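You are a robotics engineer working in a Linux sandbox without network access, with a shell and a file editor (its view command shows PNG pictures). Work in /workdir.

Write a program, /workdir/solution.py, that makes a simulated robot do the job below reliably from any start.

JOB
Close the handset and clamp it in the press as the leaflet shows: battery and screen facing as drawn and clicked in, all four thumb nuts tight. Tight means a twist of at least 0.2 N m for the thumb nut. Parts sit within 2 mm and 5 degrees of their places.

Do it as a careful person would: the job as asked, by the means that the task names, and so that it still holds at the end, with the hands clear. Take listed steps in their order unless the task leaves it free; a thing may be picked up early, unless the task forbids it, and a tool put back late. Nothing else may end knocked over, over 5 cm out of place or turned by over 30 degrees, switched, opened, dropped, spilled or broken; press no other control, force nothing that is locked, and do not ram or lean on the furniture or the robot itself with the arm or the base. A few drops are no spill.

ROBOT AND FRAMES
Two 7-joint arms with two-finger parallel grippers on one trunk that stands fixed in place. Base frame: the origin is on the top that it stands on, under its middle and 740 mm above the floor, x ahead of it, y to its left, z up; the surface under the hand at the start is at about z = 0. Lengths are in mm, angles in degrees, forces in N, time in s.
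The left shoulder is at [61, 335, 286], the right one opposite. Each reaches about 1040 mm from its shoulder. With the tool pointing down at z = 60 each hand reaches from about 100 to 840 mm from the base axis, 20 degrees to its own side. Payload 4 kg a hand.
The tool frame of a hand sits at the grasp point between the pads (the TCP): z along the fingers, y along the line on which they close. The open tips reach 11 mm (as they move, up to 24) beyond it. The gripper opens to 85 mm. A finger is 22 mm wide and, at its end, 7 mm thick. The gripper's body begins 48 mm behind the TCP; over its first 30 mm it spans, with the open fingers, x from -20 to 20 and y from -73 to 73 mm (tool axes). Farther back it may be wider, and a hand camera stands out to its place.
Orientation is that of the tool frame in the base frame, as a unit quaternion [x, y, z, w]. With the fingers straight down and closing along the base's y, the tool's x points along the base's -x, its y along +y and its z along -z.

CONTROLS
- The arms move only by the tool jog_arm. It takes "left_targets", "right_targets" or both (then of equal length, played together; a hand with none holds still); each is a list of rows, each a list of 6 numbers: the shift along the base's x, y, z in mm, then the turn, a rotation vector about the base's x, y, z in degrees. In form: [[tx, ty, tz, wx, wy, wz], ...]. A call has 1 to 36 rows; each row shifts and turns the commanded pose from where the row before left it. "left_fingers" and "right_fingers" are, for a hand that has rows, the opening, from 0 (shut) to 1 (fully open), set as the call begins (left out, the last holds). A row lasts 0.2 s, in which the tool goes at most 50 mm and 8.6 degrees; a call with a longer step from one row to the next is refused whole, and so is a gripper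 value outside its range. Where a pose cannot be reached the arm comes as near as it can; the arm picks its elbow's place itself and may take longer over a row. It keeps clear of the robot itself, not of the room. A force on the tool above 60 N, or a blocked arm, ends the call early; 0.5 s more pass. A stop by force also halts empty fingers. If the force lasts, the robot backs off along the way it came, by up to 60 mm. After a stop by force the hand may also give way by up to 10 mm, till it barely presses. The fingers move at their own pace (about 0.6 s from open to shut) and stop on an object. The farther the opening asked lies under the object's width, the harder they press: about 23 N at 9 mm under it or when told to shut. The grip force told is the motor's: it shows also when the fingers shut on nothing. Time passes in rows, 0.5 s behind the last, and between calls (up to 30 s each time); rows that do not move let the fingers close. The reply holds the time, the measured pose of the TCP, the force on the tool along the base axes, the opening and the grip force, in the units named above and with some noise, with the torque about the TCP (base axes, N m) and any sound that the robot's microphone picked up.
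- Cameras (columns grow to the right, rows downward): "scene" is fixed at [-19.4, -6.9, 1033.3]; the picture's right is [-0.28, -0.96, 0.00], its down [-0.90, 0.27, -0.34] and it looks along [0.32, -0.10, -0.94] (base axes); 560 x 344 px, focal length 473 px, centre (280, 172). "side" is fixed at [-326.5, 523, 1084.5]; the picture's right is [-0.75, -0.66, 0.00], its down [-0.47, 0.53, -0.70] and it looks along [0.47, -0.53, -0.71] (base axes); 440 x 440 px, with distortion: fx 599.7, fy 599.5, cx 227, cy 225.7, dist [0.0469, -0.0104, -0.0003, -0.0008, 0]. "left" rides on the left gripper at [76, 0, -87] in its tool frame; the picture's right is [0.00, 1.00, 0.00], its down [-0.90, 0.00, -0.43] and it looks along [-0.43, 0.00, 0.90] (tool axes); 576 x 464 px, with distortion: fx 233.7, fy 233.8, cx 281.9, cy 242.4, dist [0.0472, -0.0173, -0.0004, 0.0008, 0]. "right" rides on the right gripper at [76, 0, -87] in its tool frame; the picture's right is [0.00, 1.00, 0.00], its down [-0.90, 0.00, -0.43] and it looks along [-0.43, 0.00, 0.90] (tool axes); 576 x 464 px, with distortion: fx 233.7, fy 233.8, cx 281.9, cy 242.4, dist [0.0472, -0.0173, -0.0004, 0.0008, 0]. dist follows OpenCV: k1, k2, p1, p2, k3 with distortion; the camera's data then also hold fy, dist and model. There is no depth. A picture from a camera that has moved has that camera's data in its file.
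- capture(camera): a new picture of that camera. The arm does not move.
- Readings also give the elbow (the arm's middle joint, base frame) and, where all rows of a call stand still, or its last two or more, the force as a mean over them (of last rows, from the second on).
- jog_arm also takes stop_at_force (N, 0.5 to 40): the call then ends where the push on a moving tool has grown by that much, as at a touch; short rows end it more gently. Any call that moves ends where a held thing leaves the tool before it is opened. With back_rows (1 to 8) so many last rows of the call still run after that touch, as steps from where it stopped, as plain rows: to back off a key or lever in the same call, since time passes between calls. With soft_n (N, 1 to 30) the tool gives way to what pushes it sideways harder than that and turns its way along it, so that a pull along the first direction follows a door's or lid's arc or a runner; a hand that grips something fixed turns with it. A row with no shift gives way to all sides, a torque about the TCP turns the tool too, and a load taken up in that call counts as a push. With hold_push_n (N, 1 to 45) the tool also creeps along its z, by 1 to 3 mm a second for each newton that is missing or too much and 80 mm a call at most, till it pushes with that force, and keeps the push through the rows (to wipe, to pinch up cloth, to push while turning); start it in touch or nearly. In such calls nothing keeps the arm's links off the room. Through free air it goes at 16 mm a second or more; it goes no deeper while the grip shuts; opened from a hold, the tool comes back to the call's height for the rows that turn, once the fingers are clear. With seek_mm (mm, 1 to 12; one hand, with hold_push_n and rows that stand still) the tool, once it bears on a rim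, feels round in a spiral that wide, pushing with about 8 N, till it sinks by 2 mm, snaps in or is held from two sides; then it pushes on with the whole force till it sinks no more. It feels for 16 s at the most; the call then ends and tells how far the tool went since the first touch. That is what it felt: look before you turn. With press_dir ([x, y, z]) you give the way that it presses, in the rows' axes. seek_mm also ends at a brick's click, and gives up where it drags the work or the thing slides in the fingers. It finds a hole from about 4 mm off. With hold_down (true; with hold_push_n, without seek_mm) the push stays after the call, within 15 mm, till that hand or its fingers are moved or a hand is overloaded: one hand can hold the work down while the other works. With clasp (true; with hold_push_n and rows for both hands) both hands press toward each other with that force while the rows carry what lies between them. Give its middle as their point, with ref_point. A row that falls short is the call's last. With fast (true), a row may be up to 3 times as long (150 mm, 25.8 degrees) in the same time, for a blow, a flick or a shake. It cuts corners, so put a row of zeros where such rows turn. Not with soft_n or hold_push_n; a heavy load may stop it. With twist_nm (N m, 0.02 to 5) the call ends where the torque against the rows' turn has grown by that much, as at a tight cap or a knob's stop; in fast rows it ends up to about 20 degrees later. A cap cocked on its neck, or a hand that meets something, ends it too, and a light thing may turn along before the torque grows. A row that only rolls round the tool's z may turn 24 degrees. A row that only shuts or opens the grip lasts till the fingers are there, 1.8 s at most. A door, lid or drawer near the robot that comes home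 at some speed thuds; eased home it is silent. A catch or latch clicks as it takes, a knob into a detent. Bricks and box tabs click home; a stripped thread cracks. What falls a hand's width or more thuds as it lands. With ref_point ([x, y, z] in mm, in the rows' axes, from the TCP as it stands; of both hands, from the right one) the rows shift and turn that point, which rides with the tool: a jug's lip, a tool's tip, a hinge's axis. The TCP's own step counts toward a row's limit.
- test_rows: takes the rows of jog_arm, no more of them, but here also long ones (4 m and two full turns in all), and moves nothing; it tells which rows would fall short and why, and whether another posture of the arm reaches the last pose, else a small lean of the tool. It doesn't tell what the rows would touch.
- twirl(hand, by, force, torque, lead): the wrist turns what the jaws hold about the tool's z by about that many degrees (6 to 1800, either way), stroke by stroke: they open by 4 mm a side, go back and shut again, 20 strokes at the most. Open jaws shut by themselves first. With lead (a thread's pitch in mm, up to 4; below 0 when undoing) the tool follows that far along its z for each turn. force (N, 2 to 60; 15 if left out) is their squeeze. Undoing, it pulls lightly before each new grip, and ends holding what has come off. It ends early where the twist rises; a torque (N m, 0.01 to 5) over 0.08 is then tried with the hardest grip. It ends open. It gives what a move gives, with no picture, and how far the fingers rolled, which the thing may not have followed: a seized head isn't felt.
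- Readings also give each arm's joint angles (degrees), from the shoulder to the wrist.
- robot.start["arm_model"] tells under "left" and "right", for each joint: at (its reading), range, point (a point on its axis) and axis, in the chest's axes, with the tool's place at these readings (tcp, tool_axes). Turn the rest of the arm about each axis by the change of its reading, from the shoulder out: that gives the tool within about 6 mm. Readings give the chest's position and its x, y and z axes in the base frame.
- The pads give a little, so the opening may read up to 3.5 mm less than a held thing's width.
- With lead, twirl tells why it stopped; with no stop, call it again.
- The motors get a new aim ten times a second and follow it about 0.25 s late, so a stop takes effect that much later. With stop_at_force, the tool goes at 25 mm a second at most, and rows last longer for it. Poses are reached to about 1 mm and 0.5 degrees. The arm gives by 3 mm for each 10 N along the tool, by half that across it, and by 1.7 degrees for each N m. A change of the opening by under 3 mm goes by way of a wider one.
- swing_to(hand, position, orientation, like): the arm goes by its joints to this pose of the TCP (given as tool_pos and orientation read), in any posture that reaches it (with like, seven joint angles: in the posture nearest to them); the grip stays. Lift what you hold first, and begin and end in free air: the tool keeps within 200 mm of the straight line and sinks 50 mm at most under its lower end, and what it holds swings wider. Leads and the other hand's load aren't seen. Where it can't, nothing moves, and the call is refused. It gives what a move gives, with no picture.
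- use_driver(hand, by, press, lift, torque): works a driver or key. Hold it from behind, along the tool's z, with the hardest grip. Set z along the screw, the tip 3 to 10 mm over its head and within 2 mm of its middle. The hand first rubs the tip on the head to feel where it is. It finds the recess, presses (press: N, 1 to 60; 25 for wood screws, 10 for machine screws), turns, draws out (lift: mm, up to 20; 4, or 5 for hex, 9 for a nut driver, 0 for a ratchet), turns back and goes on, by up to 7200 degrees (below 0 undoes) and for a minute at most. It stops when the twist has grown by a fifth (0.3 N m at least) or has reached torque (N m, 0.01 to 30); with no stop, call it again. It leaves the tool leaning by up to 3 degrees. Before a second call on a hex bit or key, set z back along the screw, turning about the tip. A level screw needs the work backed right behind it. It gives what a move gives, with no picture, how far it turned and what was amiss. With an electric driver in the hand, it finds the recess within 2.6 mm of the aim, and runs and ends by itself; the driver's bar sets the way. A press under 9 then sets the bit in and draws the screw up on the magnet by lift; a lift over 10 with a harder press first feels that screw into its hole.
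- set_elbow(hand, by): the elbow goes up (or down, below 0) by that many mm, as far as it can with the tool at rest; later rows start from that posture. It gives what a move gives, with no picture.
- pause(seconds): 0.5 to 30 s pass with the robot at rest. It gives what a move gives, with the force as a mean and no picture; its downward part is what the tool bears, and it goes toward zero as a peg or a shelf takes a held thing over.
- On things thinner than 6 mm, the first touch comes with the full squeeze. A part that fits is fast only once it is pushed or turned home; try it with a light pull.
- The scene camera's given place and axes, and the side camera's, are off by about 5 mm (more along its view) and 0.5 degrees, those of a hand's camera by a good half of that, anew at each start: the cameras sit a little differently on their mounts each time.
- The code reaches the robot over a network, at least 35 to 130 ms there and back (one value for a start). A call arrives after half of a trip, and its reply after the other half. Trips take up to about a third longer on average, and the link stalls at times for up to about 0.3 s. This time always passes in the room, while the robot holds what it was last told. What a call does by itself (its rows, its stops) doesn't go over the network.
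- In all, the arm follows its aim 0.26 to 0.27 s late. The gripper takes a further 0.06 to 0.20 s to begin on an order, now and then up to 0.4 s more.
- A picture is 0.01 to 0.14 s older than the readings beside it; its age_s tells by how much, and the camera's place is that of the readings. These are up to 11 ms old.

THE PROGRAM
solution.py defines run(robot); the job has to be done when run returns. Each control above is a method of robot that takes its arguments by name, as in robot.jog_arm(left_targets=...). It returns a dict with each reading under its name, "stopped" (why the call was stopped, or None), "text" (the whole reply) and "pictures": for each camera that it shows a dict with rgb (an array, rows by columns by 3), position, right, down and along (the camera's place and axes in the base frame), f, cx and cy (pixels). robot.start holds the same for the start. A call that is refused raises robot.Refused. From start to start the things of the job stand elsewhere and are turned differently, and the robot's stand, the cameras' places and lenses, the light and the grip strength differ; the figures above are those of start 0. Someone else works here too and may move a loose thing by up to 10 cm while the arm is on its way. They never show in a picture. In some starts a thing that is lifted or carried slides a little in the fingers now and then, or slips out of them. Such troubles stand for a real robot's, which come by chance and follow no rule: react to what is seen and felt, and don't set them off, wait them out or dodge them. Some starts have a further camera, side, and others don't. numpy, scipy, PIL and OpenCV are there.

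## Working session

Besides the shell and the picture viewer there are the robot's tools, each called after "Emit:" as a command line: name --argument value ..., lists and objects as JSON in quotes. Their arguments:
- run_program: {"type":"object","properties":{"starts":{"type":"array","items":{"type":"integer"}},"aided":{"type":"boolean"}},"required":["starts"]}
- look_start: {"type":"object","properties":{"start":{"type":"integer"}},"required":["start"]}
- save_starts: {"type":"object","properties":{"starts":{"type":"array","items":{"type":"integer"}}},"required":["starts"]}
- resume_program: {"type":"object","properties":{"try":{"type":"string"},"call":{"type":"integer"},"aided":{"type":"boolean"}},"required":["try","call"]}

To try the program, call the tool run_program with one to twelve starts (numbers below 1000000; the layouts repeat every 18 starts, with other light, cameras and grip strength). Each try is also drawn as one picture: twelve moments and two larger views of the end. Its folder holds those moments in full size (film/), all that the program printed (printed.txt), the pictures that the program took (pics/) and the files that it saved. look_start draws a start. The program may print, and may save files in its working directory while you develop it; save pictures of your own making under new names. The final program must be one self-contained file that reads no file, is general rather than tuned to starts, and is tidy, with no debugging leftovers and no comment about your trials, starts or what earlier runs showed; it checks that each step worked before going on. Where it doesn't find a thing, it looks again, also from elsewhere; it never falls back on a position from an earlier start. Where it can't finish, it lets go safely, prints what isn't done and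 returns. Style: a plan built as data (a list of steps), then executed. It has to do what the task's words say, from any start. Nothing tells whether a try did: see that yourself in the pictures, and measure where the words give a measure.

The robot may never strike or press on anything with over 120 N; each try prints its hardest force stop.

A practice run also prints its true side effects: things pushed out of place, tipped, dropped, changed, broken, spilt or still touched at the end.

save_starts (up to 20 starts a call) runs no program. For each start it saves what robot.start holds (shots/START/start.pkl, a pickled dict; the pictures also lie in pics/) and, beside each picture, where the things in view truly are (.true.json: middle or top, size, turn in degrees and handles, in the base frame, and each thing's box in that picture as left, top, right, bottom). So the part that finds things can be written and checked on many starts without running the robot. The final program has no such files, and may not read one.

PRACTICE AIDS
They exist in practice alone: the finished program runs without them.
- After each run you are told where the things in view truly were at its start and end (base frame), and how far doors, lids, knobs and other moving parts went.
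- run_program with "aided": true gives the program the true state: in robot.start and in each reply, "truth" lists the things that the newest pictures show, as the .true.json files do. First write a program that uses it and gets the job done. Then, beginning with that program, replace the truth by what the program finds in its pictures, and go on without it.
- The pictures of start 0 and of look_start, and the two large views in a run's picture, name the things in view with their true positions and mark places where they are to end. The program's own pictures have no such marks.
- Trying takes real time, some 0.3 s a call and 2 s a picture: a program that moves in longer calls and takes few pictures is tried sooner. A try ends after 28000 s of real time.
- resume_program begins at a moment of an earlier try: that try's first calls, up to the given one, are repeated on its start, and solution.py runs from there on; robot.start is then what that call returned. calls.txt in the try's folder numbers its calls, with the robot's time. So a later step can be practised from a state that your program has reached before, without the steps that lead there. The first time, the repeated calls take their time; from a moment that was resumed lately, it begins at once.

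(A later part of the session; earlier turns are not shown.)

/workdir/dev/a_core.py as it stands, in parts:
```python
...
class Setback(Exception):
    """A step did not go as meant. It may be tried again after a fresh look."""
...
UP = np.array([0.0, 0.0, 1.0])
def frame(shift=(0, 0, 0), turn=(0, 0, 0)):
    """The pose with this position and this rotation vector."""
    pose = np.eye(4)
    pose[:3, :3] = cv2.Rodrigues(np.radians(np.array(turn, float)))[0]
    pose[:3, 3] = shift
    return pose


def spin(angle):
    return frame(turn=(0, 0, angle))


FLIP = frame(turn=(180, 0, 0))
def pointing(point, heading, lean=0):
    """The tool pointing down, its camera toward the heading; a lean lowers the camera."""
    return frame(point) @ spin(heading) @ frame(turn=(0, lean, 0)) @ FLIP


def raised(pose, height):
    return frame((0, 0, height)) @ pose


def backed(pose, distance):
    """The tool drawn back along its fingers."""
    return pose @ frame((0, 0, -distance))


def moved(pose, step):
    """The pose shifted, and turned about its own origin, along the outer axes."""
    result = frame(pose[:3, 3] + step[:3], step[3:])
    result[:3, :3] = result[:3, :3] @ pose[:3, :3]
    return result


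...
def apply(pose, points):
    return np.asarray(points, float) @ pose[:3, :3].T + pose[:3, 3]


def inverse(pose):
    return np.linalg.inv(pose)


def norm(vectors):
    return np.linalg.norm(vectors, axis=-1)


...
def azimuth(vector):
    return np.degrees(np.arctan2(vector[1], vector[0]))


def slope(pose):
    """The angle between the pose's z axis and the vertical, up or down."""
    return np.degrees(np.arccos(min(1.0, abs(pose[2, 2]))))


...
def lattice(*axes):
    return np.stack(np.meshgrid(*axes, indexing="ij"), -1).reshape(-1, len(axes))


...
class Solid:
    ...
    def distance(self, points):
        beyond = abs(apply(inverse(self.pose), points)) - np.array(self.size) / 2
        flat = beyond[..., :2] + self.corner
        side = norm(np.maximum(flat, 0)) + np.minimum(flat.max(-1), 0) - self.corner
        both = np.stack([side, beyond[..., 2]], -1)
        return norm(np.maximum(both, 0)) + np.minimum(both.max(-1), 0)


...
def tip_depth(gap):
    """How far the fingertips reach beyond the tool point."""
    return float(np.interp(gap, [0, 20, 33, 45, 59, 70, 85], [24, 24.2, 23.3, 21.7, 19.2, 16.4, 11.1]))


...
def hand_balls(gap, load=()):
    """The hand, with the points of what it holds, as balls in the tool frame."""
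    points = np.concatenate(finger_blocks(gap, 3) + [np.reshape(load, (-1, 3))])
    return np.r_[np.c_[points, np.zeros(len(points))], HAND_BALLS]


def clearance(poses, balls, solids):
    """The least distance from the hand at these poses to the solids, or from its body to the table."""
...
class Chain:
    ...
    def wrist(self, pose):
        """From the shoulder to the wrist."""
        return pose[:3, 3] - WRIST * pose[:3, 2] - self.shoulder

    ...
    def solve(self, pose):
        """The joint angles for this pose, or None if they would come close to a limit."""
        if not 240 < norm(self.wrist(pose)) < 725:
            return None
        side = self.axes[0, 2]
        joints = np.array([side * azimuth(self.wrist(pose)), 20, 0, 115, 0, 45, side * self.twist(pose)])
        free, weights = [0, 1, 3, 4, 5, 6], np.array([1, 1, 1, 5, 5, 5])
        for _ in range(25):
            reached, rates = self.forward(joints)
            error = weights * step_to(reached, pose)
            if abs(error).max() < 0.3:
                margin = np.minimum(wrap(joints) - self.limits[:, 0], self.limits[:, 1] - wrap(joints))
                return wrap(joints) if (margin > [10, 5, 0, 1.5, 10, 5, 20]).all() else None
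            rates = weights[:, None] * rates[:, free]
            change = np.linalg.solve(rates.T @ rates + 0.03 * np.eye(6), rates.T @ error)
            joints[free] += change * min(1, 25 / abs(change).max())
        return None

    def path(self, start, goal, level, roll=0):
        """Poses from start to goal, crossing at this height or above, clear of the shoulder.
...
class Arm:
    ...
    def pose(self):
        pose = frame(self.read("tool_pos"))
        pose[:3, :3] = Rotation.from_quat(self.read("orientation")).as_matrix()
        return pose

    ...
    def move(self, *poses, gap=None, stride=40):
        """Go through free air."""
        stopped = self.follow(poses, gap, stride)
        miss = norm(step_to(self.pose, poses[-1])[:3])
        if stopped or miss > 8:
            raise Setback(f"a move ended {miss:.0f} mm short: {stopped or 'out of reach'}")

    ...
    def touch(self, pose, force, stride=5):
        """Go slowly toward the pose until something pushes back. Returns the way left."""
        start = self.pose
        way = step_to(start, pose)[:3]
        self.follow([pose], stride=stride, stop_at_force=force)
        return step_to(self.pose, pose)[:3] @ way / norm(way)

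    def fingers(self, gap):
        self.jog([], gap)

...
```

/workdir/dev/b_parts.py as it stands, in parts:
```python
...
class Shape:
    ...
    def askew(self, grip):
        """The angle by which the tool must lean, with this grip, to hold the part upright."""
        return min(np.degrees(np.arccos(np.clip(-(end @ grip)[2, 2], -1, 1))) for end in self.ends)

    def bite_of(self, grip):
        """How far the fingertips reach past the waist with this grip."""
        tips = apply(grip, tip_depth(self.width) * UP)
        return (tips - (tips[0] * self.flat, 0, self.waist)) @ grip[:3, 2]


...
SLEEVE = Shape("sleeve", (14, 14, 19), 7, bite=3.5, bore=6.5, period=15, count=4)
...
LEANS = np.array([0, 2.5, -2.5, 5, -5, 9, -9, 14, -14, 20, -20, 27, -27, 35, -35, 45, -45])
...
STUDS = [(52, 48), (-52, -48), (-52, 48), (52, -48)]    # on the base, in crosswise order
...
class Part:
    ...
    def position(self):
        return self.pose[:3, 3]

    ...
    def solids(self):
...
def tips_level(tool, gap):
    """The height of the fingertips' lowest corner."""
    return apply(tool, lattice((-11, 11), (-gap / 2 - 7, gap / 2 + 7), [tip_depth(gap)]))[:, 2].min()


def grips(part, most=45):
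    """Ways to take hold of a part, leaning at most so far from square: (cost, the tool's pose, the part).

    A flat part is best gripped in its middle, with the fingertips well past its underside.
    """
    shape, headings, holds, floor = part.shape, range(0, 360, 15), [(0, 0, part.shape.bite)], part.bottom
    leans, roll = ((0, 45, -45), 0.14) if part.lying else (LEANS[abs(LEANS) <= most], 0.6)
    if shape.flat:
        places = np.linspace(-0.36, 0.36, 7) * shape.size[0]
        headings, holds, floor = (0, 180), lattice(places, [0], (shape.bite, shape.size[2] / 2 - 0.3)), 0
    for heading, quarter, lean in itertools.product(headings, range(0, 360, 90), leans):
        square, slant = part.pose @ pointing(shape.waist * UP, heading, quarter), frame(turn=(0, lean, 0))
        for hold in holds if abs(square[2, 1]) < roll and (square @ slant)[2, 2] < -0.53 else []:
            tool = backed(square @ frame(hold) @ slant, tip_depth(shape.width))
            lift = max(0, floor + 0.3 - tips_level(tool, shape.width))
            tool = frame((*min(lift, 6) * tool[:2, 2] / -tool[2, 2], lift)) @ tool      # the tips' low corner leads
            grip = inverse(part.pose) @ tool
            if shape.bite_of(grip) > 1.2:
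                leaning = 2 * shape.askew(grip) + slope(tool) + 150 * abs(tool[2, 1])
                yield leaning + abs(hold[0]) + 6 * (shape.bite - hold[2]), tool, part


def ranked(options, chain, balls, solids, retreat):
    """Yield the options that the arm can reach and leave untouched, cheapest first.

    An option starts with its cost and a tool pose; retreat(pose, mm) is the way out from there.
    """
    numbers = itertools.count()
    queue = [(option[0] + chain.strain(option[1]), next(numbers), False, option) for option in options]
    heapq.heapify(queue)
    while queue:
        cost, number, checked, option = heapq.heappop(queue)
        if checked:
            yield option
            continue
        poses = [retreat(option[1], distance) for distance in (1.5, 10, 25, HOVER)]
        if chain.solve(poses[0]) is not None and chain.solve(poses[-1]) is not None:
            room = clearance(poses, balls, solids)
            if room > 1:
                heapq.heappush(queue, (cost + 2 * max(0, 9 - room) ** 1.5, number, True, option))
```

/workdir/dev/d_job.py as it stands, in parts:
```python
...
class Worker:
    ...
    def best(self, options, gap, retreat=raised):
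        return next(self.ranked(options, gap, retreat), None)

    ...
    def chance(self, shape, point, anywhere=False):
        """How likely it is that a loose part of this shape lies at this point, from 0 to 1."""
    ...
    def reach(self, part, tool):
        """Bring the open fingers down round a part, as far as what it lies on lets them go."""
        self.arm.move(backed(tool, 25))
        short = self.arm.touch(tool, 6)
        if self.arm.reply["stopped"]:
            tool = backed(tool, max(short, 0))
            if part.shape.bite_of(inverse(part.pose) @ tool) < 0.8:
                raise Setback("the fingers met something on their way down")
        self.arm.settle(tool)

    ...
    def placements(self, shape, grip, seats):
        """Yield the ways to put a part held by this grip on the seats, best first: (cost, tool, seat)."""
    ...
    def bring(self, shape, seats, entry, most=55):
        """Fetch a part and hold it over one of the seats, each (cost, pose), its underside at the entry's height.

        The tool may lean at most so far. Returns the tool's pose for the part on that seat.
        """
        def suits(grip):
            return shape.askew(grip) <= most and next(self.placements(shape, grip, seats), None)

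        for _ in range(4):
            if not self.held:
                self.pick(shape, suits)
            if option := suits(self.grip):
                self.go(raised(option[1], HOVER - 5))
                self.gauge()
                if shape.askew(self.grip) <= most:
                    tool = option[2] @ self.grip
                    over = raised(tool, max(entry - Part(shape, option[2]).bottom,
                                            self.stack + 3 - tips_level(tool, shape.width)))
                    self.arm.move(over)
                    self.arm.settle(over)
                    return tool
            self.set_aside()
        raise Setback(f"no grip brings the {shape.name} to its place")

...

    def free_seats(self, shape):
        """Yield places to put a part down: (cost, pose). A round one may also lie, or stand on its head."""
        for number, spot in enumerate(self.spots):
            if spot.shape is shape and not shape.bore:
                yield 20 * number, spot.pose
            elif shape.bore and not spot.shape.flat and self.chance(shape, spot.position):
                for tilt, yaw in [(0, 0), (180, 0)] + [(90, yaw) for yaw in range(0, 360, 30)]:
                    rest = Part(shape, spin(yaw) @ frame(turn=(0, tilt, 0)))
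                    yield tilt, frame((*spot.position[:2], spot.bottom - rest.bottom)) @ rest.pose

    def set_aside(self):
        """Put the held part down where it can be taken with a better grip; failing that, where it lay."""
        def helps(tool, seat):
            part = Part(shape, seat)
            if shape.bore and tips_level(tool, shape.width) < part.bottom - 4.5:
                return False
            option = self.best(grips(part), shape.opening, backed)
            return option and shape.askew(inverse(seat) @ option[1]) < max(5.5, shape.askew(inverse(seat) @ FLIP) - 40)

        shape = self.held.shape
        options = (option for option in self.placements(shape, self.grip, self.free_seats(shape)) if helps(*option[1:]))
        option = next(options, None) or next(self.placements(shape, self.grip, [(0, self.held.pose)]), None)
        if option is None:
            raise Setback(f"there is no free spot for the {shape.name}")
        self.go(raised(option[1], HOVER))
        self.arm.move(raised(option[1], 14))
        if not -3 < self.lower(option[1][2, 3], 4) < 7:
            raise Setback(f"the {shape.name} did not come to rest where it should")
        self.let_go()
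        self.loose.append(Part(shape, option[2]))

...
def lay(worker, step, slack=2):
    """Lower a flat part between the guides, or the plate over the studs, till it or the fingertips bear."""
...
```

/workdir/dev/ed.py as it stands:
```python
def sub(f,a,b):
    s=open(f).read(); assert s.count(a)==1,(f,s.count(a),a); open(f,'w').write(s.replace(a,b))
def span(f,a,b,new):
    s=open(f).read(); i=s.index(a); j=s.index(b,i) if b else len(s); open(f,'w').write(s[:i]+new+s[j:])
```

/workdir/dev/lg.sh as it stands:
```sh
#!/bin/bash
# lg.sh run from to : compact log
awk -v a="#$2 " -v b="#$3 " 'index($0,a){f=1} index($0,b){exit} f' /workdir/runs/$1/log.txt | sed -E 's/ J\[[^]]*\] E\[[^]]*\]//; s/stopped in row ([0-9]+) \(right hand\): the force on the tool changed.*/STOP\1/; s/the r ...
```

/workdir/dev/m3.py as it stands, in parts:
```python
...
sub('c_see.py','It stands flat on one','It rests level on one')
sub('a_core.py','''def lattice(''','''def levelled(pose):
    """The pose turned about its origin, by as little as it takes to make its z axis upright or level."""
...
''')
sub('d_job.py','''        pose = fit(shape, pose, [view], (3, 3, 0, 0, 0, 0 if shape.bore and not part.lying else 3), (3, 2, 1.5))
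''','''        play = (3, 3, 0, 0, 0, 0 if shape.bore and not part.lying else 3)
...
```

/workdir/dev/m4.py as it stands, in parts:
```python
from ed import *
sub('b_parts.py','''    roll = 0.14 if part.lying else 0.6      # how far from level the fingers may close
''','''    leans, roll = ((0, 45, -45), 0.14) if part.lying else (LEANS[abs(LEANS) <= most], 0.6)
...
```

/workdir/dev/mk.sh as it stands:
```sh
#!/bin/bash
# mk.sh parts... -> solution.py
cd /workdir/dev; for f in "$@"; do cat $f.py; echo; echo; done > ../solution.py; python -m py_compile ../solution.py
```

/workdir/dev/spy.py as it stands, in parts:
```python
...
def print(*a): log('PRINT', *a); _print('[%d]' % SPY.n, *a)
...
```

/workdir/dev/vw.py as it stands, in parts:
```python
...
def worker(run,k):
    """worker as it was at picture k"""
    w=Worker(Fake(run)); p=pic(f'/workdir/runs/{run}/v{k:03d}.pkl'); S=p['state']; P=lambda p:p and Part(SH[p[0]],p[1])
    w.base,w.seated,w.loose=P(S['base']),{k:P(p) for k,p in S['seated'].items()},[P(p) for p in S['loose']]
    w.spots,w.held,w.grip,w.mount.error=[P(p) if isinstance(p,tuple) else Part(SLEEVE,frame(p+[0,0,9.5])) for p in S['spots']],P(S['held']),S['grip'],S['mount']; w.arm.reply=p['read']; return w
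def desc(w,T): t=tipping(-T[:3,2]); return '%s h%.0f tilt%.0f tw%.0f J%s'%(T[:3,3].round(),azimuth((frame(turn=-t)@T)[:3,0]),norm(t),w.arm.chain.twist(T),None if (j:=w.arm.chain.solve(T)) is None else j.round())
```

```bash
cd /workdir/dev; ./lg.sh 035_start12 5 14 150 | grep -v capture; echo ...;  ./lg.sh 035_start12 68 108 150 | grep -v capture; cat > p15.py <<'E'
import sys; sys.path.insert(0,'/workdir/dev')
from vw import *
w=worker('033_start0',2); part=Part(SLEEVE,frame((193,-283,7))@spin(172)@frame(turn=(0,90,0)))
balls=hand_balls(32); seen=set()
for c,t,p in grips(part):
    d=desc(w,t)
    if d not in seen:
        seen.add(d); poses=[backed(t,k) for k in (1.5,10,25,48)]; print(round(c),d,'room %.1f'%clearance(poses,balls,[s for s in w.solids if norm(s.pose[:3,3]-part.position)>5]),w.arm.chain.solve(poses[-1]) is not None)
print([ (p.shape.name,p.position) for p in w.loose])
E
python p15.py
```

```text
  #7 j26 fing=32 t474/16 [301.8, -320.6, 57.3] h88.1 tilt47.7 gap32.2 F[0 0 1] 
@ confirm sleeve at [ 298.2 -368.4    7. ] slope 90.0 err [ 0.2 -0.4 -0. ] yaw 0.0 ttilt 90
  #10 j1 t476/19 [300.0, -338.4, 43.3] h88.5 tilt45.2 gap32.2 F[0 0 0] 
  #11 j6 stop=6 t478/21 [298.3, -349.3, 29.3] h88.1 tilt44.8 gap32.2 F[0 1 1] STOP6
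SETBACK in pick the fingers met something on their way down
SETBACK in bring the fingers met something on their way down
PRINT put sleeve 4 on its stud: the fingers met something on their way down
  #13 j1 fing=42 t480/26 [298.2, -349.3, 29.3] h88.2 tilt44.8 gap42.5 F[ 0 -1 -2] 
...
  #70 j5 fing=85 t556/114 [325.7, 233.1, 171.3] h119.6 tilt0.2 gap85.0 F[0 0 0] 
  #73 j4 fing=85 t560/118 [387.3, 98.2, 167.1] h105.2 tilt0.2 gap85.0 F[0 0 0] 
  #76 j8 fing=85 t563/122 [390.6, -203.5, 174.0] h74.8 tilt0.1 gap85.0 F[-1  0  0] 
  #79 j5 fing=85 t566/126 [380.4, -354.7, 165.6] h45.2 tilt0.4 gap85.0 F[ 1 -1  0] 
@ survey 
@    clear plate [ 419.6 -302.1    9. ] slope 0 score 0.79 n5
@    thumb nut [ 239.8 -174.8   12.5] slope 0 score 0.76 n7
@    thumb nut [134.1 -97.4   7.5] slope 0 score 0.68 n5
@    thumb nut [ 271.2 -313.8   12.5] slope 0 score 0.68 n5
@    thumb nut [  76.4 -249.7    7.5] slope 0 score 0.51 n6
@    sleeve [ 298.4 -367.8    7. ] slope 90 score 0.41 n7
  #82 j4 fing=85 t580/148 [264.5, -402.2, 110.2] h44.7 tilt0.1 gap85.0 F[ 0 -1  0] 
  #85 j14 fing=85 t585/153 [275.7, -330.0, 112.5] h-59.9 tilt0.2 gap85.0 F[0 1 1] 
  #88 j24 fing=32 t591/160 [299.8, -320.2, 59.3] h88.4 tilt45.2 gap32.5 F[ 0  1 -1] 
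@ confirm sleeve at [ 298.3 -369.1    7. ] slope 90.0 err [ 0.3 -1.1  0. ] yaw 0.0 ttilt 90
  #91 j1 t593/163 [300.5, -339.3, 41.8] h88.3 tilt45.2 gap32.5 F[0 0 0] 
  #92 j5 stop=6 t595/164 [297.2, -356.7, 26.2] h88.6 tilt45.2 gap32.5 F[0 0 0] 
  #93 j1 t596/165 [298.4, -356.9, 25.1] h89.0 tilt44.9 gap32.5 F[0 0 0] 
  #94 j1 fing=8 t597/166 [298.5, -356.8, 24.9] h89.1 tilt44.7 gap13.0 F[0 1 0] 
  #95 j2 t598/168 [299.1, -355.8, 74.4] h89.1 tilt44.6 gap13.0 F[-1  0  0] 
  #96 j13 t601/173 [405.7, -118.9, 97.0] h119.8 tilt45.1 gap13.0 F[0 0 1] 
  #97 set_e by=300 t603/176 [405.0, -118.6, 96.6] h119.7 tilt45.1 gap13.0 F[0 1 0] 
@ gauge sleeve change [ 0.3  0.   0.   0.  -0.1  0. ] at [ 395.9 -102.6   84.4] slope 0.1 err [-0.1  0.4 -0.6] yaw 0.0 ttilt 179
  #100 j1 t605/179 [406.8, -117.8, 74.1] h120.3 tilt45.2 gap13.0 F[-1  0 -1] 
  #101 j1 t606/180 [406.6, -119.5, 74.9] h120.0 tilt44.7 gap13.0 F[0 0 0] 
  #102 j1 t607/181 [406.7, -118.0, 73.6] h120.0 tilt45.3 gap13.0 F[ 0 -1  0] 
  #103 j1 t608/182 [406.9, -119.2, 75.1] h119.8 tilt45.2 gap13.0 F[1 0 1] 
  #104 j1 t608/183 [405.9, -118.8, 73.5] h120.0 tilt44.7 gap13.0 F[ 0  0 -1] 
  #105 j1 t609/184 [406.5, -118.3, 74.7] h120.1 tilt45.3 gap13.0 F[0 0 0] 
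  #106 j9 stop=4 t612/188 [405.7, -119.4, 50.0] h120.0 tilt45.3 gap12.7 F[0 1 1] 
@ lower short -3.5
  #107 j1 fing=22 t612/189 [405.7, -119.4, 49.9] h120.0 tilt45.3 gap21.6 F[0 0 1] 
135 [ 181. -281.   25.] h172 tilt45 tw31 JNone room -39.2 False
135 [ 205. -285.   25.] h172 tilt45 tw170 JNone room 20.8 False
180 [ 193. -283.   28.] h172 tilt0 tw153 JNone room -3.3 False
135 [ 181. -281.   25.] h-8 tilt45 tw-149 JNone room -39.8 False
180 [ 193. -283.   28.] h-8 tilt0 tw-27 JNone room 20.2 False
135 [ 205. -285.   25.] h-8 tilt45 tw-10 J[  2.  50.   0. 123.  -9.  52.  -2.] room 2.0 True
[('clear plate', array([ 403.17, -299.68,    9.  ])), ('thumb nut', array([168.37, -84.03,   7.5 ])), ('thumb nut', array([ 224.59, -400.91,   12.5 ])), ('thumb nut', array([ 146.51, -311.36,    7.5 ])), ('thumb nut', array([ 105.68, -136.71,    7.5 ])), ('sleeve', array([ 193.26, -282.78,    7.65]))]
```

```bash
cd /workdir/dev; cat > m5.py <<'E'
from ed import *
span('b_parts.py','''    shape, headings, holds, floor = part.shape''','''def ranked(''','''    shape, roll = part.shape, 0.14 if part.lying else 0.6
    headings, holds, floor = range(0, 360, 15), lattice((0, -5.5, 5.5), [0], [shape.bite]), part.bottom
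    if shape.flat:
        places = np.linspace(-0.36, 0.36, 7) * shape.size[0]
        headings, holds, floor = (0, 180), lattice(places, [0], (shape.bite, shape.size[2] / 2 - 0.3)), 0
    for heading, quarter, lean in itertools.product(headings, range(0, 360, 90), LEANS[abs(LEANS) <= most]):
        square, slant = part.pose @ pointing(shape.waist * UP, heading, quarter), frame(turn=(0, lean, 0))
        if abs(square[2, 1]) > roll or square[2, 2] > -0.3 or (square @ slant)[2, 2] > -0.64:
            continue
        for hold in holds:
            tool = backed(square @ frame(hold) @ slant, tip_depth(shape.width))
            tool = raised(tool, max(0, floor + 0.3 - tips_level(tool, shape.width)))
            grip = inverse(part.pose) @ tool
            if (bite := shape.bite_of(grip)) > 1.2:
                leaning = 2 * shape.askew(grip) + slope(tool) + 150 * abs(tool[2, 1])
                yield leaning + abs(hold[0]) + 8 * max(0, shape.bite - bite), tool, part


''')
sub('a_core.py','''def moved(''','''def eased(pose, distance):
    """The tool drawn up as steeply as it can be without going sideways between its fingers."""
    way = UP - pose[2, 1] * pose[:3, 1]
    return frame(distance * way / norm(way)) @ pose


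def moved(''')
sub('d_job.py','''        self.arm.move(backed(tool, 25))
        short = self.arm.touch(tool, 6)
        if self.arm.reply["stopped"]:
            tool = backed(tool, max(short, 0))
''','''        self.arm.move(eased(tool, 25))
        short = self.arm.touch(tool, 6)
        if self.arm.reply["stopped"]:
            tool = eased(tool, max(short, 0))
''')
E
PYTHONPATH=. python m5.py; python p15.py | cut -c1-110 | grep -v JNone; python mkres.py 023_start0 state293 - 10
```

```text
169 [ 204. -285.   27.] h-8 tilt27 tw-13 J[  5.  38.   0. 137. -11.  31.  -2.] room 22.5 True
159 [ 198. -284.   27.] h-8 tilt27 tw-13 J[  5.  38.   0. 138. -12.  30.  -1.] room 17.4 True
151 [ 201. -284.   26.] h-8 tilt35 tw-12 J[  4.  43.   0. 131. -10.  40.  -2.] room 18.4 True
143 [ 204. -285.   25.] h-8 tilt45 tw-10 J[  2.  50.   0. 123.  -9.  52.  -2.] room 2.3 True
[('clear plate', array([ 403.17, -299.68,    9.  ])), ('thumb nut', array([168.37, -84.03,   7.5 ])), ('thumb 
```

Emit:
resume_program --try "023_start0" --call 293 --aided true

```text
start 0: the program ran to its end; ended at 1426 s after 664 calls; force stops 0; side effects: none; picture: runs/036_start0/film.png
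truly, at the start (base frame, mm): press base middle [345.0, -105.0, 25.0], turned -90.0 degrees; blue silicone pad middle [278.0, 20.0, 16.0], turned -87.0 degrees; red silicone pad middle [420.0, 118.0, 17.0], turned -87.0 degrees; open handset middle [425.0, 28.0, 17.0], turned -87.0 degrees; press plate middle [403.0, -300.0, 22.0], turned -99.0 degrees; stop sleeve middle [262.0, -195.0, 15.0], turned -117.0 degrees; stop sleeve middle [194.0, -283.0, 7.0], turned 82.0 degrees; stop sleeve middle [286.0, -304.0, 15.0], turned 47.0 degrees; stop sleeve middle [447.0, -417.0, 10.0], turned -161.0 degrees; long battery middle [342.0, 188.0, 16.0], turned -87.0 degrees; new screen middle [273.0, 110.0, 16.0], turned -87.0 degrees; thumb nut middle [225.0, -401.0, 13.0], turned 144.0 degrees; thumb nut middle [106.0, -137.0, 8.0], turned -44.0 degrees; thumb nut middle [169.0, -84.0, 8.0], turned 9.0 degrees; thumb nut middle [147.0, -311.0, 8.0], turned 63.0 degrees; leaflet middle [614.0, -105.0, 133.0], turned -90.0 degrees
truly, at the end (base frame, mm): press base middle [345.0, -105.0, 25.0], turned -90.0 degrees; blue silicone pad middle [345.0, -105.0, 18.0], turned -90.0 degrees; red silicone pad middle [345.0, -105.0, 32.0], turned -90.0 degrees; open handset middle [345.0, -105.0, 23.0], turned -90.0 degrees; press plate middle [403.0, -300.0, 22.0], turned -99.0 degrees; stop sleeve middle [294.0, -153.0, 26.0], turned -53.0 degrees; stop sleeve middle [285.0, -304.0, 11.0], turned 149.0 degrees; stop sleeve middle [293.0, -57.0, 26.0], turned 139.0 degrees; stop sleeve middle [397.0, -57.0, 26.0], turned -65.0 degrees; new screen middle [345.0, -105.0, 28.0], turned -90.0 degrees; thumb nut middle [225.0, -401.0, 13.0], turned 144.0 degrees; thumb nut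 middle [106.0, -137.0, 8.0], turned -44.0 degrees; thumb nut middle [169.0, -84.0, 8.0], turned 9.0 degrees; thumb nut middle [147.0, -311.0, 8.0], turned 63.0 degrees; grey cloth tray middle [350.0, -640.0, 15.0], turned -90.0 degrees; yellow polishing cloth middle [137.0, -654.0, 14.0], its own corners [[160.0, -639.0, 1.0], [153.0, -743.0, 1.0], [219.0, -709.0, 30.0], [139.0, -511.0, 1.0]], 29% lying open
[84] put sleeve 4 on its stud: no grip brings the sleeve to its place
[269] put sleeve 4 on its stud: no grip brings the sleeve to its place
[460] put sleeve 4 on its stud: no grip brings the sleeve to its place
[655] put sleeve 4 on its stud: no grip brings the sleeve to its place
```

```bash
cd /workdir/dev; ./lg.sh 036_start0 5 50 130 | grep -v "capture\|fing=85"; cat > p16.py <<'E'
import sys; sys.path.insert(0,'/workdir/dev')
from vw import *
w=worker('036_start0',3); w.loose=[p for p in w.loose if p.shape is not SLEEVE]
seat=w.base.pose@frame((*STUDS[3],17.5)); seats=[(0,seat),(20,raised(seat,16))]
for yaw in (149,59,0):
  part=Part(SLEEVE,frame((285,-304,12))@spin(yaw)@frame(turn=(0,90,0))); print(yaw)
  for n,(c,t,p) in enumerate(w.ranked(grips(part),32,backed)):
    g=inverse(part.pose)@t; o=next(w.placements(SLEEVE,g,seats),None)
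    if n<5: print(round(c),desc(w,t),'askew %.0f'%SLEEVE.askew(g),o and desc(w,o[1]))
E
python p16.py
```

```text
  #7 j6 fing=32 t434/12 [230.8, -289.7, 64.3] h-8.0 tilt37.8 gap32.1 F[ 1  0 -1] 
@ confirm sleeve at [ 194.4 -282.8    7.2] slope 90.0 err [0.4 0.2 0.2] yaw 0.0 ttilt 90
  #10 j1 t436/16 [203.0, -284.3, 51.4] h-6.9 tilt35.0 gap32.1 F[0 0 0] 
  #11 j5 stop=6 t438/17 [203.0, -282.0, 25.6] h-6.4 tilt35.1 gap32.1 F[0 0 0] 
  #12 j1 t438/18 [202.5, -284.0, 26.6] h-6.4 tilt35.0 gap32.1 F[1 0 0] 
  #13 j1 fing=8 t439/20 [202.5, -284.0, 26.6] h-6.4 tilt35.0 gap12.9 F[0 0 0] 
  #14 j2 t440/21 [202.6, -283.9, 74.7] h-6.4 tilt35.0 gap12.9 F[0 0 1] 
  #15 j10 t444/27 [289.8, -296.0, 80.1] h59.6 tilt34.9 gap12.9 F[ 0  0 -1] 
  #16 j1 t444/29 [288.2, -297.2, 44.7] h60.2 tilt35.0 gap12.9 F[0 1 0] 
  #17 j6 stop=4 t446/32 [289.0, -298.0, 31.3] h60.1 tilt34.9 gap12.9 F[1 0 1] STOP6
@ lower short -0.1
  #18 j1 fing=22 t448/34 [289.0, -298.0, 31.3] h60.1 tilt34.9 gap21.5 F[1 0 0] 
  #19 j2 t449/35 [287.7, -297.8, 79.9] h60.1 tilt34.8 gap21.5 F[0 1 0] 
@ set_aside 
  #26 j18 fing=32 t462/50 [308.6, -262.9, 64.2] h59.9 tilt45.2 gap31.2 F[0 0 0] 
@ confirm sleeve at [ 284.8 -305.3   12. ] slope 90.0 err [-0.2  0.7  1. ] yaw 0.0 ttilt 90
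  #29 j1 t464/52 [290.4, -295.6, 56.5] h60.6 tilt45.1 gap31.2 F[ 0  0 -1] 
  #30 j6 stop=6 t466/54 [290.5, -294.2, 29.7] h60.8 tilt45.3 gap31.2 F[0 0 0] 
  #31 j1 t467/55 [290.8, -295.7, 30.4] h60.8 tilt44.7 gap31.2 F[0 0 0] 
  #32 j1 t468/55 [290.9, -295.6, 29.5] h60.6 tilt45.2 gap31.2 F[0 0 1] 
  #33 j1 t468/57 [290.1, -294.6, 30.5] h60.6 tilt44.5 gap31.2 F[0 0 0] 
  #34 j1 t469/58 [290.6, -296.0, 29.3] h60.8 tilt45.3 gap31.2 F[1 0 1] 
  #35 j1 t470/59 [290.9, -294.7, 31.0] h60.8 tilt45.2 gap31.2 F[0 0 0] 
  #36 j1 t471/59 [290.3, -296.0, 29.8] h60.6 tilt44.6 gap31.2 F[0 0 1] 
  #37 j1 fing=5 t472/61 [290.1, -295.8, 30.0] h60.6 tilt44.5 gap12.8 F[-1  0  0] 
  #38 j2 t473/63 [290.5, -295.0, 78.3] h60.6 tilt44.5 gap12.8 F[0 0 0] 
  #39 j1 t474/65 [290.4, -294.9, 76.7] h59.8 tilt45.4 gap12.8 F[0 0 0] 
  #40 j1 t475/66 [289.1, -294.5, 43.2] h60.0 tilt45.0 gap12.8 F[0 0 0] 
  #41 j6 stop=4 t477/69 [290.4, -293.9, 30.0] h60.0 tilt44.9 gap12.8 F[0 0 0] STOP6
@ lower short 0.2
  #42 j1 fing=22 t478/70 [289.9, -295.0, 29.9] h60.0 tilt44.9 gap22.2 F[0 0 0] 
  #43 j2 t479/71 [289.7, -295.3, 77.3] h60.0 tilt44.8 gap22.2 F[0 1 0] 
@ set_aside 
  #45 set_e by=300 t483/74 [275.8, -346.3, 109.9] h75.0 tilt0.2 gap85.1 F[0 0 0] 
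149
143 [ 295. -310.   30.] h-31 tilt45 tw-19 J[-13.  52.   0. 109. -15.  63.  -7.] askew 45 None
151 [ 292. -308.   31.] h-31 tilt35 tw-21 J[-10.  45.   0. 118. -15.  52.  -8.] askew 55 None
159 [ 290. -307.   32.] h-31 tilt27 tw-23 J[ -8.  40.   0. 125. -15.  42.  -9.] askew 63 None
166 [ 287. -305.   32.] h-31 tilt20 tw-26 J[ -6.  36.   0. 131. -16.  33. -11.] askew 70 None
166 [ 292. -308.   32.] h-31 tilt20 tw-25 J[ -6.  36.   0. 130. -15.  34. -11.] askew 70 None
59
143 [ 291. -294.   30.] h59 tilt45 tw26 J[ 33.  51.   0. 114.  21.  59.   8.] askew 45 None
151 [ 289. -297.   31.] h59 tilt35 tw29 J[ 30.  44.   0. 122.  22.  48.   9.] askew 55 None
159 [ 288. -299.   32.] h59 tilt27 tw32 J[ 27.  39.   0. 128.  23.  39.  11.] askew 63 None
166 [ 286. -302.   32.] h59 tilt20 tw36 J[ 23.  35.   0. 133.  24.  30.  14.] askew 70 None
166 [ 289. -297.   32.] h59 tilt20 tw35 J[ 23.  35.   0. 132.  23.  31.  14.] askew 70 None
0
159 [ 290. -304.   32.] h-0 tilt27 tw-4 J[  4.  40.   0. 121.  -2.  45.  -2.] askew 63 None
166 [ 288. -304.   32.] h-0 tilt20 tw-4 J[  4.  36.   0. 128.  -2.  36.  -2.] askew 70 None
166 [ 293. -304.   32.] h-0 tilt20 tw-4 J[  4.  37.   0. 127.  -2.  37.  -2.] askew 70 None
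167 [ 291. -304.   32.] h-0 tilt14 tw-5 J[  5.  33.   0. 133.  -2.  28.  -2.] askew 76 None
169 [ 296. -304.   32.] h-0 tilt27 tw-4 J[  4.  41.   0. 120.  -2.  46.  -2.] askew 63 None
```

```bash
cd /workdir/dev; cat > p17.py <<'E'
import sys; sys.path.insert(0,'/workdir/dev')
from vw import *
w=worker('036_start0',3); w.loose=[p for p in w.loose if p.shape is not SLEEVE]
seat=w.base.pose@frame((*STUDS[3],17.5)); print(seat[:3,3], w.stack)
part=Part(SLEEVE,frame((285,-304,12))@spin(149)@frame(turn=(0,90,0)))
c,t,p=w.best(grips(part),32,backed); g=inverse(part.pose)@t; balls=hand_balls(22)
for end in SLEEVE.ends:
  for a in range(0,360,30):
    T=raised(seat,16)@spin(a)@end@g
    if T[2,2]<-.5:
        P=[raised(T,d) for d in (1.5,10,25,48)]; pts=np.array([apply(x,balls[:,:3]) for x in P])
        worst=min(((s.distance(pts)-balls[:,3]).min(),i) for i,s in enumerate(w.solids)); s=w.solids[worst[1]]; k=(s.distance(pts)-balls[:,3]).min(0).argmin()
        print(desc(w,T),'tips %.1f room %.1f'%(tips_level(T,22),worst[0]),s.size,balls[k].round())
E
python p17.py
```

```text
[ 396.88 -152.73   25.5 ] 34.5
[ 379. -153.   53.] h0 tilt45 tw-61 JNone tips 28.3 room 0.5 (124, 59, 5) [-11. -18.  18.   0.]
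[ 381. -162.   53.] h30 tilt45 tw6 JNone tips 28.3 room 5.0 (124, 59, 5) [  0. -18.  24.   0.]
[ 388. -168.   53.] h60 tilt45 tw67 JNone tips 28.3 room 8.1 (6, 6, 68) [  0. -11.  24.   0.]
[ 397. -171.   53.] h90 tilt45 tw100 JNone tips 28.3 room 8.1 (6, 6, 68) [  0. -11.  24.   0.]
[ 406. -168.   53.] h120 tilt45 tw124 JNone tips 28.3 room 7.1 (15, 15, 33.0) [ 0. 18. 24.  0.]
[ 413. -162.   53.] h150 tilt45 tw144 JNone tips 28.3 room 2.2 (15, 15, 33.0) [-11.  18.  24.   0.]
[ 415. -153.   53.] h-180 tilt45 tw163 JNone tips 28.3 room -15.5 (100, 1200, 310) [   0.    0. -315.   46.]
[ 413. -144.   53.] h-150 tilt45 tw-179 JNone tips 28.3 room -1.0 (15, 15, 33.0) [-11.  11.  24.   0.]
[ 406. -137.   53.] h-120 tilt45 tw-160 JNone tips 28.3 room -0.5 (124, 59, 5) [-11.  18.  18.   0.]
[ 397. -135.   53.] h-90 tilt45 tw-141 JNone tips 28.3 room 1.5 (15, 15, 33.0) [-11. -11.  18.   0.]
[ 388. -137.   53.] h-60 tilt45 tw-120 JNone tips 28.3 room -2.7 (15, 15, 33.0) [-11. -18.  24.   0.]
[ 381. -144.   53.] h-30 tilt45 tw-96 JNone tips 28.3 room -0.8 (15, 15, 33.0) [-11. -18.  24.   0.]
```

```bash
cd /workdir/dev; cat >> p17.py <<'E'
ch=w.arm.chain; print(ch.limits.tolist()); ch.limits=ch.limits*2
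for a in range(0,360,15):
  for end in SLEEVE.ends:
    T=raised(seat,16)@spin(a)@end@g
    if T[2,2]<-.5 and -10<azimuth(T[:3,0])<160: print(desc(w,T),round(norm(ch.wrist(T))))
E
python p17.py | tail -13; grep -E "#(96|97|106) " ../runs/035_start12/log.txt | grep -o "J\[[^]]*\]"
```

```text
[ 381. -144.   53.] h-30 tilt45 tw-96 JNone tips 28.3 room -0.8 (15, 15, 33.0) [-11. -18.  24.   0.]
[[-175.0, 175.0], [-126.0, 126.0], [-175.0, 175.0], [2.0, 145.0], [-175.0, 175.0], [-117.0, 117.0], [-175.0, 175.0]]
[ 379. -153.   53.] h0 tilt45 tw-61 JNone 203
[ 379. -157.   53.] h15 tilt45 tw-32 JNone 158
[ 381. -162.   53.] h30 tilt45 tw6 JNone 144
[ 384. -166.   53.] h45 tilt45 tw42 JNone 170
[ 388. -168.   53.] h60 tilt45 tw67 JNone 221
[ 392. -170.   53.] h75 tilt45 tw86 J[ -11.   44.    0.  138.  -97.   45. -176.] 281
[ 397. -171.   53.] h90 tilt45 tw100 J[-10.  45.   0. 127. -72.  47. 169.] 343
[ 402. -170.   53.] h105 tilt45 tw112 J[ -8.  47.   0. 116. -54.  53. 160.] 402
[ 406. -168.   53.] h120 tilt45 tw124 J[ -4.  50.   0. 105. -42.  62. 156.] 457
[ 410. -166.   53.] h135 tilt45 tw134 J[  1.  53.   0.  95. -33.  70. 156.] 505
[ 413. -162.   53.] h150 tilt45 tw144 J[  6.  56.   0.  85. -25.  78. 158.] 546
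J[-28  58 -52 104  -1  49 109]
J[ -6  46 -13 105 -37  58 142]
J[ -7  52 -14 104 -37  53 146]
```

```bash
cd /workdir/dev; cat > m6.py <<'E'
from ed import *
sub('a_core.py','[10, 5, 0, 1.5, 10, 5, 20]','[10, 5, 0, 1.5, 10, 5, 10]')
span('d_job.py','    def set_aside(self):','''        if option is None:
            raise Setback(f"there is no free spot''','''    def set_aside(self, suits=lambda grip: True):
        """Put the held part down where it can be taken by a grip that suits; failing that, where it lay."""
        def ways(seat):
            part = Part(shape, seat)
            for option in self.placements(shape, self.grip, [(0, seat)]):
                if not shape.bore or tips_level(option[1], shape.width) > part.bottom - 4.5:
                    regrips = itertools.islice(self.ranked(grips(part), shape.opening, backed), 3)
                    return [option] * any(suits(inverse(seat) @ tool) for _, tool, _ in regrips)
            return []

        shape = self.held.shape
        options = (option for seat in self.free_seats(shape) for option in ways(seat))
        option = next(itertools.chain(options, self.placements(shape, self.grip, [(0, self.held.pose)])), None)
''')
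span('d_job.py','    def free_seats(','    def set_aside','''    def free_seats(self, shape):
        """Poses in which to put a part down, best first. A round one may also lie, or stand on its head."""
        if not shape.bore:
            return [spot.pose for spot in self.spots if spot.shape is shape]
        spots = [spot for spot in self.spots if not spot.shape.flat and self.chance(shape, spot.position)]
        rests = [np.eye(4), *[spin(yaw) @ frame(turn=(0, 90, 0)) for yaw in range(0, 360, 30)], FLIP]
        return [frame((*spot.position[:2], spot.bottom - Part(shape, rest).bottom)) @ rest
                for rest, spot in itertools.product(rests, spots)]

''')
sub('d_job.py','''                    return tool
            self.set_aside()''','''                    return tool
            self.set_aside(suits)''')
E
PYTHONPATH=. python m6.py; python mkres.py 023_start0 state293 - 10
```

```text
(no output)
```

Emit:
resume_program --try "023_start0" --call 293 --aided true

```text
start 0: the program ran to its end; ended at 499 s after 51 calls; force stops 0; side effects: none; picture: runs/037_start0/film.png
truly, at the start (base frame, mm): press base middle [345.0, -105.0, 25.0], turned -90.0 degrees; blue silicone pad middle [278.0, 20.0, 16.0], turned -87.0 degrees; red silicone pad middle [420.0, 118.0, 17.0], turned -87.0 degrees; open handset middle [425.0, 28.0, 17.0], turned -87.0 degrees; press plate middle [403.0, -300.0, 22.0], turned -99.0 degrees; stop sleeve middle [262.0, -195.0, 15.0], turned -117.0 degrees; stop sleeve middle [194.0, -283.0, 7.0], turned 82.0 degrees; stop sleeve middle [286.0, -304.0, 15.0], turned 47.0 degrees; stop sleeve middle [447.0, -417.0, 10.0], turned -161.0 degrees; long battery middle [342.0, 188.0, 16.0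], turned -87.0 degrees; new screen middle [273.0, 110.0, 16.0], turned -87.0 degrees; thumb nut middle [225.0, -401.0, 13.0], turned 144.0 degrees; thumb nut middle [106.0, -137.0, 8.0], turned -44.0 degrees; thumb nut middle [169.0, -84.0, 8.0], turned 9.0 degrees; thumb nut middle [147.0, -311.0, 8.0], turned 63.0 degrees; leaflet middle [614.0, -105.0, 133.0], turned -90.0 degrees
truly, at the end (base frame, mm): press base middle [345.0, -105.0, 25.0], turned -90.0 degrees; blue silicone pad middle [345.0, -105.0, 18.0], turned -90.0 degrees; red silicone pad middle [345.0, -105.0, 32.0], turned -90.0 degrees; open handset middle [345.0, -105.0, 23.0], turned -90.0 degrees; press plate middle [403.0, -300.0, 22.0], turned -99.0 degrees; stop sleeve middle [294.0, -153.0, 26.0], turned -53.0 degrees; stop sleeve middle [397.0, -152.0, 26.0], turned 173.0 degrees; stop sleeve middle [293.0, -57.0, 26.0], turned 139.0 degrees; stop sleeve middle [397.0, -57.0, 26.0], turned -65.0 degrees; new screen middle [345.0, -105.0, 28.0], turned -90.0 degrees; thumb nut middle [225.0, -401.0, 13.0], turned 144.0 degrees; thumb nut middle [106.0, -137.0, 8.0], turned -44.0 degrees; thumb nut middle [169.0, -84.0, 8.0], turned 9.0 degrees; thumb nut middle [147.0, -311.0, 8.0], turned 63.0 degrees; grey cloth tray middle [350.0, -640.0, 15.0], turned -90.0 degrees; yellow polishing cloth middle [137.0, -654.0, 14.0], its own corners [[160.0, -639.0, 1.0], [153.0, -743.0, 1.0], [219.0, -709.0, 30.0], [139.0, -511.0, 1.0]], 29% lying open
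```

```bash
cd /workdir/dev; ./lg.sh 037_start0 5 80 130 | grep -v "capture\|fing=85"| tail -40
```

```text
  #7 j6 fing=32 t434/12 [231.0, -289.7, 65.3] h-8.0 tilt37.9 gap32.0 F[1 0 0] 
@ confirm sleeve at [ 194.5 -283.     7.2] slope 90.0 err [0.5 0.  0.2] yaw 0.0 ttilt 90
  #10 j1 t436/16 [203.3, -284.7, 51.0] h-7.2 tilt35.1 gap32.0 F[0 0 0] 
  #11 j5 stop=6 t437/17 [202.4, -281.9, 25.7] h-7.2 tilt35.3 gap32.0 F[0 0 0] 
  #12 j1 t438/18 [202.5, -284.7, 26.6] h-6.7 tilt34.6 gap32.0 F[1 0 0] 
  #13 j1 t439/18 [203.8, -284.0, 26.7] h-7.6 tilt35.1 gap32.0 F[-1  1  0] 
  #14 j1 t440/19 [202.5, -284.5, 26.6] h-7.0 tilt34.6 gap32.0 F[-1  0  0] 
  #15 j1 fing=8 t441/20 [202.5, -284.6, 26.6] h-7.0 tilt34.6 gap13.0 F[-1  0  0] 
  #16 j2 t442/22 [201.3, -282.9, 74.6] h-7.0 tilt34.6 gap13.0 F[0 1 1] 
  #17 j6 t445/27 [293.8, -302.0, 79.8] h29.8 tilt35.3 gap13.0 F[1 0 0] 
  #18 j1 t446/28 [289.7, -300.4, 46.6] h30.4 tilt35.0 gap13.0 F[ 0 -1  0] 
  #19 j7 stop=4 t448/32 [292.1, -298.2, 31.2] h30.3 tilt34.9 gap13.0 F[0 1 1] STOP7
@ lower short -0.2
  #20 j1 fing=22 t449/34 [292.0, -298.3, 31.1] h30.3 tilt34.9 gap21.6 F[1 0 0] 
  #21 j2 t450/35 [290.7, -299.3, 79.7] h30.4 tilt34.7 gap21.6 F[0 0 0] 
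@ set_aside 
  #28 j13 fing=32 t462/48 [326.4, -281.3, 65.3] h29.9 tilt45.2 gap31.3 F[1 0 1] 
@ confirm sleeve at [ 284.5 -302.5   12. ] slope 90.0 err [0.5 0.5 1. ] yaw 0.0 ttilt 90
  #31 j1 t464/51 [293.8, -296.7, 55.3] h29.7 tilt45.1 gap31.3 F[-1  0  1] 
  #32 j6 stop=6 t466/53 [294.8, -297.2, 29.3] h30.0 tilt45.0 gap31.3 F[0 0 0] 
  #33 j1 t467/55 [295.1, -296.1, 29.2] h30.0 tilt44.9 gap31.3 F[0 0 0] 
  #34 j1 t468/56 [294.1, -297.5, 30.7] h29.8 tilt45.3 gap31.3 F[0 0 0] 
  #35 j1 t469/56 [294.8, -296.5, 29.7] h30.0 tilt44.9 gap31.3 F[0 0 0] 
  #36 j1 fing=5 t470/59 [294.7, -296.6, 30.2] h30.0 tilt44.9 gap13.0 F[0 0 1] 
  #37 j2 t471/60 [293.4, -295.9, 79.0] h30.0 tilt44.9 gap13.0 F[ 0 -1 -1] 
  #38 j26 t477/70 [402.4, -170.2, 96.8] h104.9 tilt45.0 gap13.0 F[0 0 0] 
  #39 set_e by=300 t481/74 [402.4, -170.2, 96.9] h104.9 tilt44.9 gap13.0 F[1 0 0] 
@ gauge sleeve change [ 1.1 -0.   0.1 -0.  -0.  -0. ] at [ 397.5 -152.4   85.6] slope 0.1 err [-0.5 -0.4  0.6] yaw 0.0 ttilt 180
  #42 j1 t483/77 [401.3, -171.1, 72.5] h104.9 tilt45.1 gap13.0 F[0 1 0] 
  #43 j1 t483/78 [401.5, -171.0, 73.7] h104.9 tilt45.0 gap13.0 F[ 0 -1  0] 
  #44 j9 stop=4 t485/80 [402.8, -170.3, 71.3] h104.9 tilt45.0 gap13.0 F[1 0 1] STOP3
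@ lower short 18.7
  #45 j3 hold=5 seek=4 pres=[0, 0, -1] t490/90 [402.2, -170.3, 40.9] h104.9 tilt45.0 gap13.0 F[0 0 1] went: [-0.6, -0.1, -30.2] | 
  #46 j1 fing=22 t492/91 [402.2, -170.3, 40.8] h104.9 tilt45.0 gap22.4 F[-1  1  0] 
  #47 j2 t492/92 [402.0, -171.3, 88.7] h104.8 tilt44.8 gap22.4 F[0 0 0] 
@ check_press 
  #50 j19 t498/97 [300.0, -549.2, 265.8] h-40.1 tilt0.4 gap22.4 F[0 1 0] 
  #51 set_e by=300 t499/98 [300.1, -548.7, 265.5] h-39.9 tilt0.3 gap22.4 F[0 0 1] 
```

```bash
cd /workdir/dev; for f in a_core b_parts c_see d_job; do cp $f.py $f.bak; done; ./mk.sh a_core b_parts c_see d_job dbg truth spy
```

```text
(no output)
```

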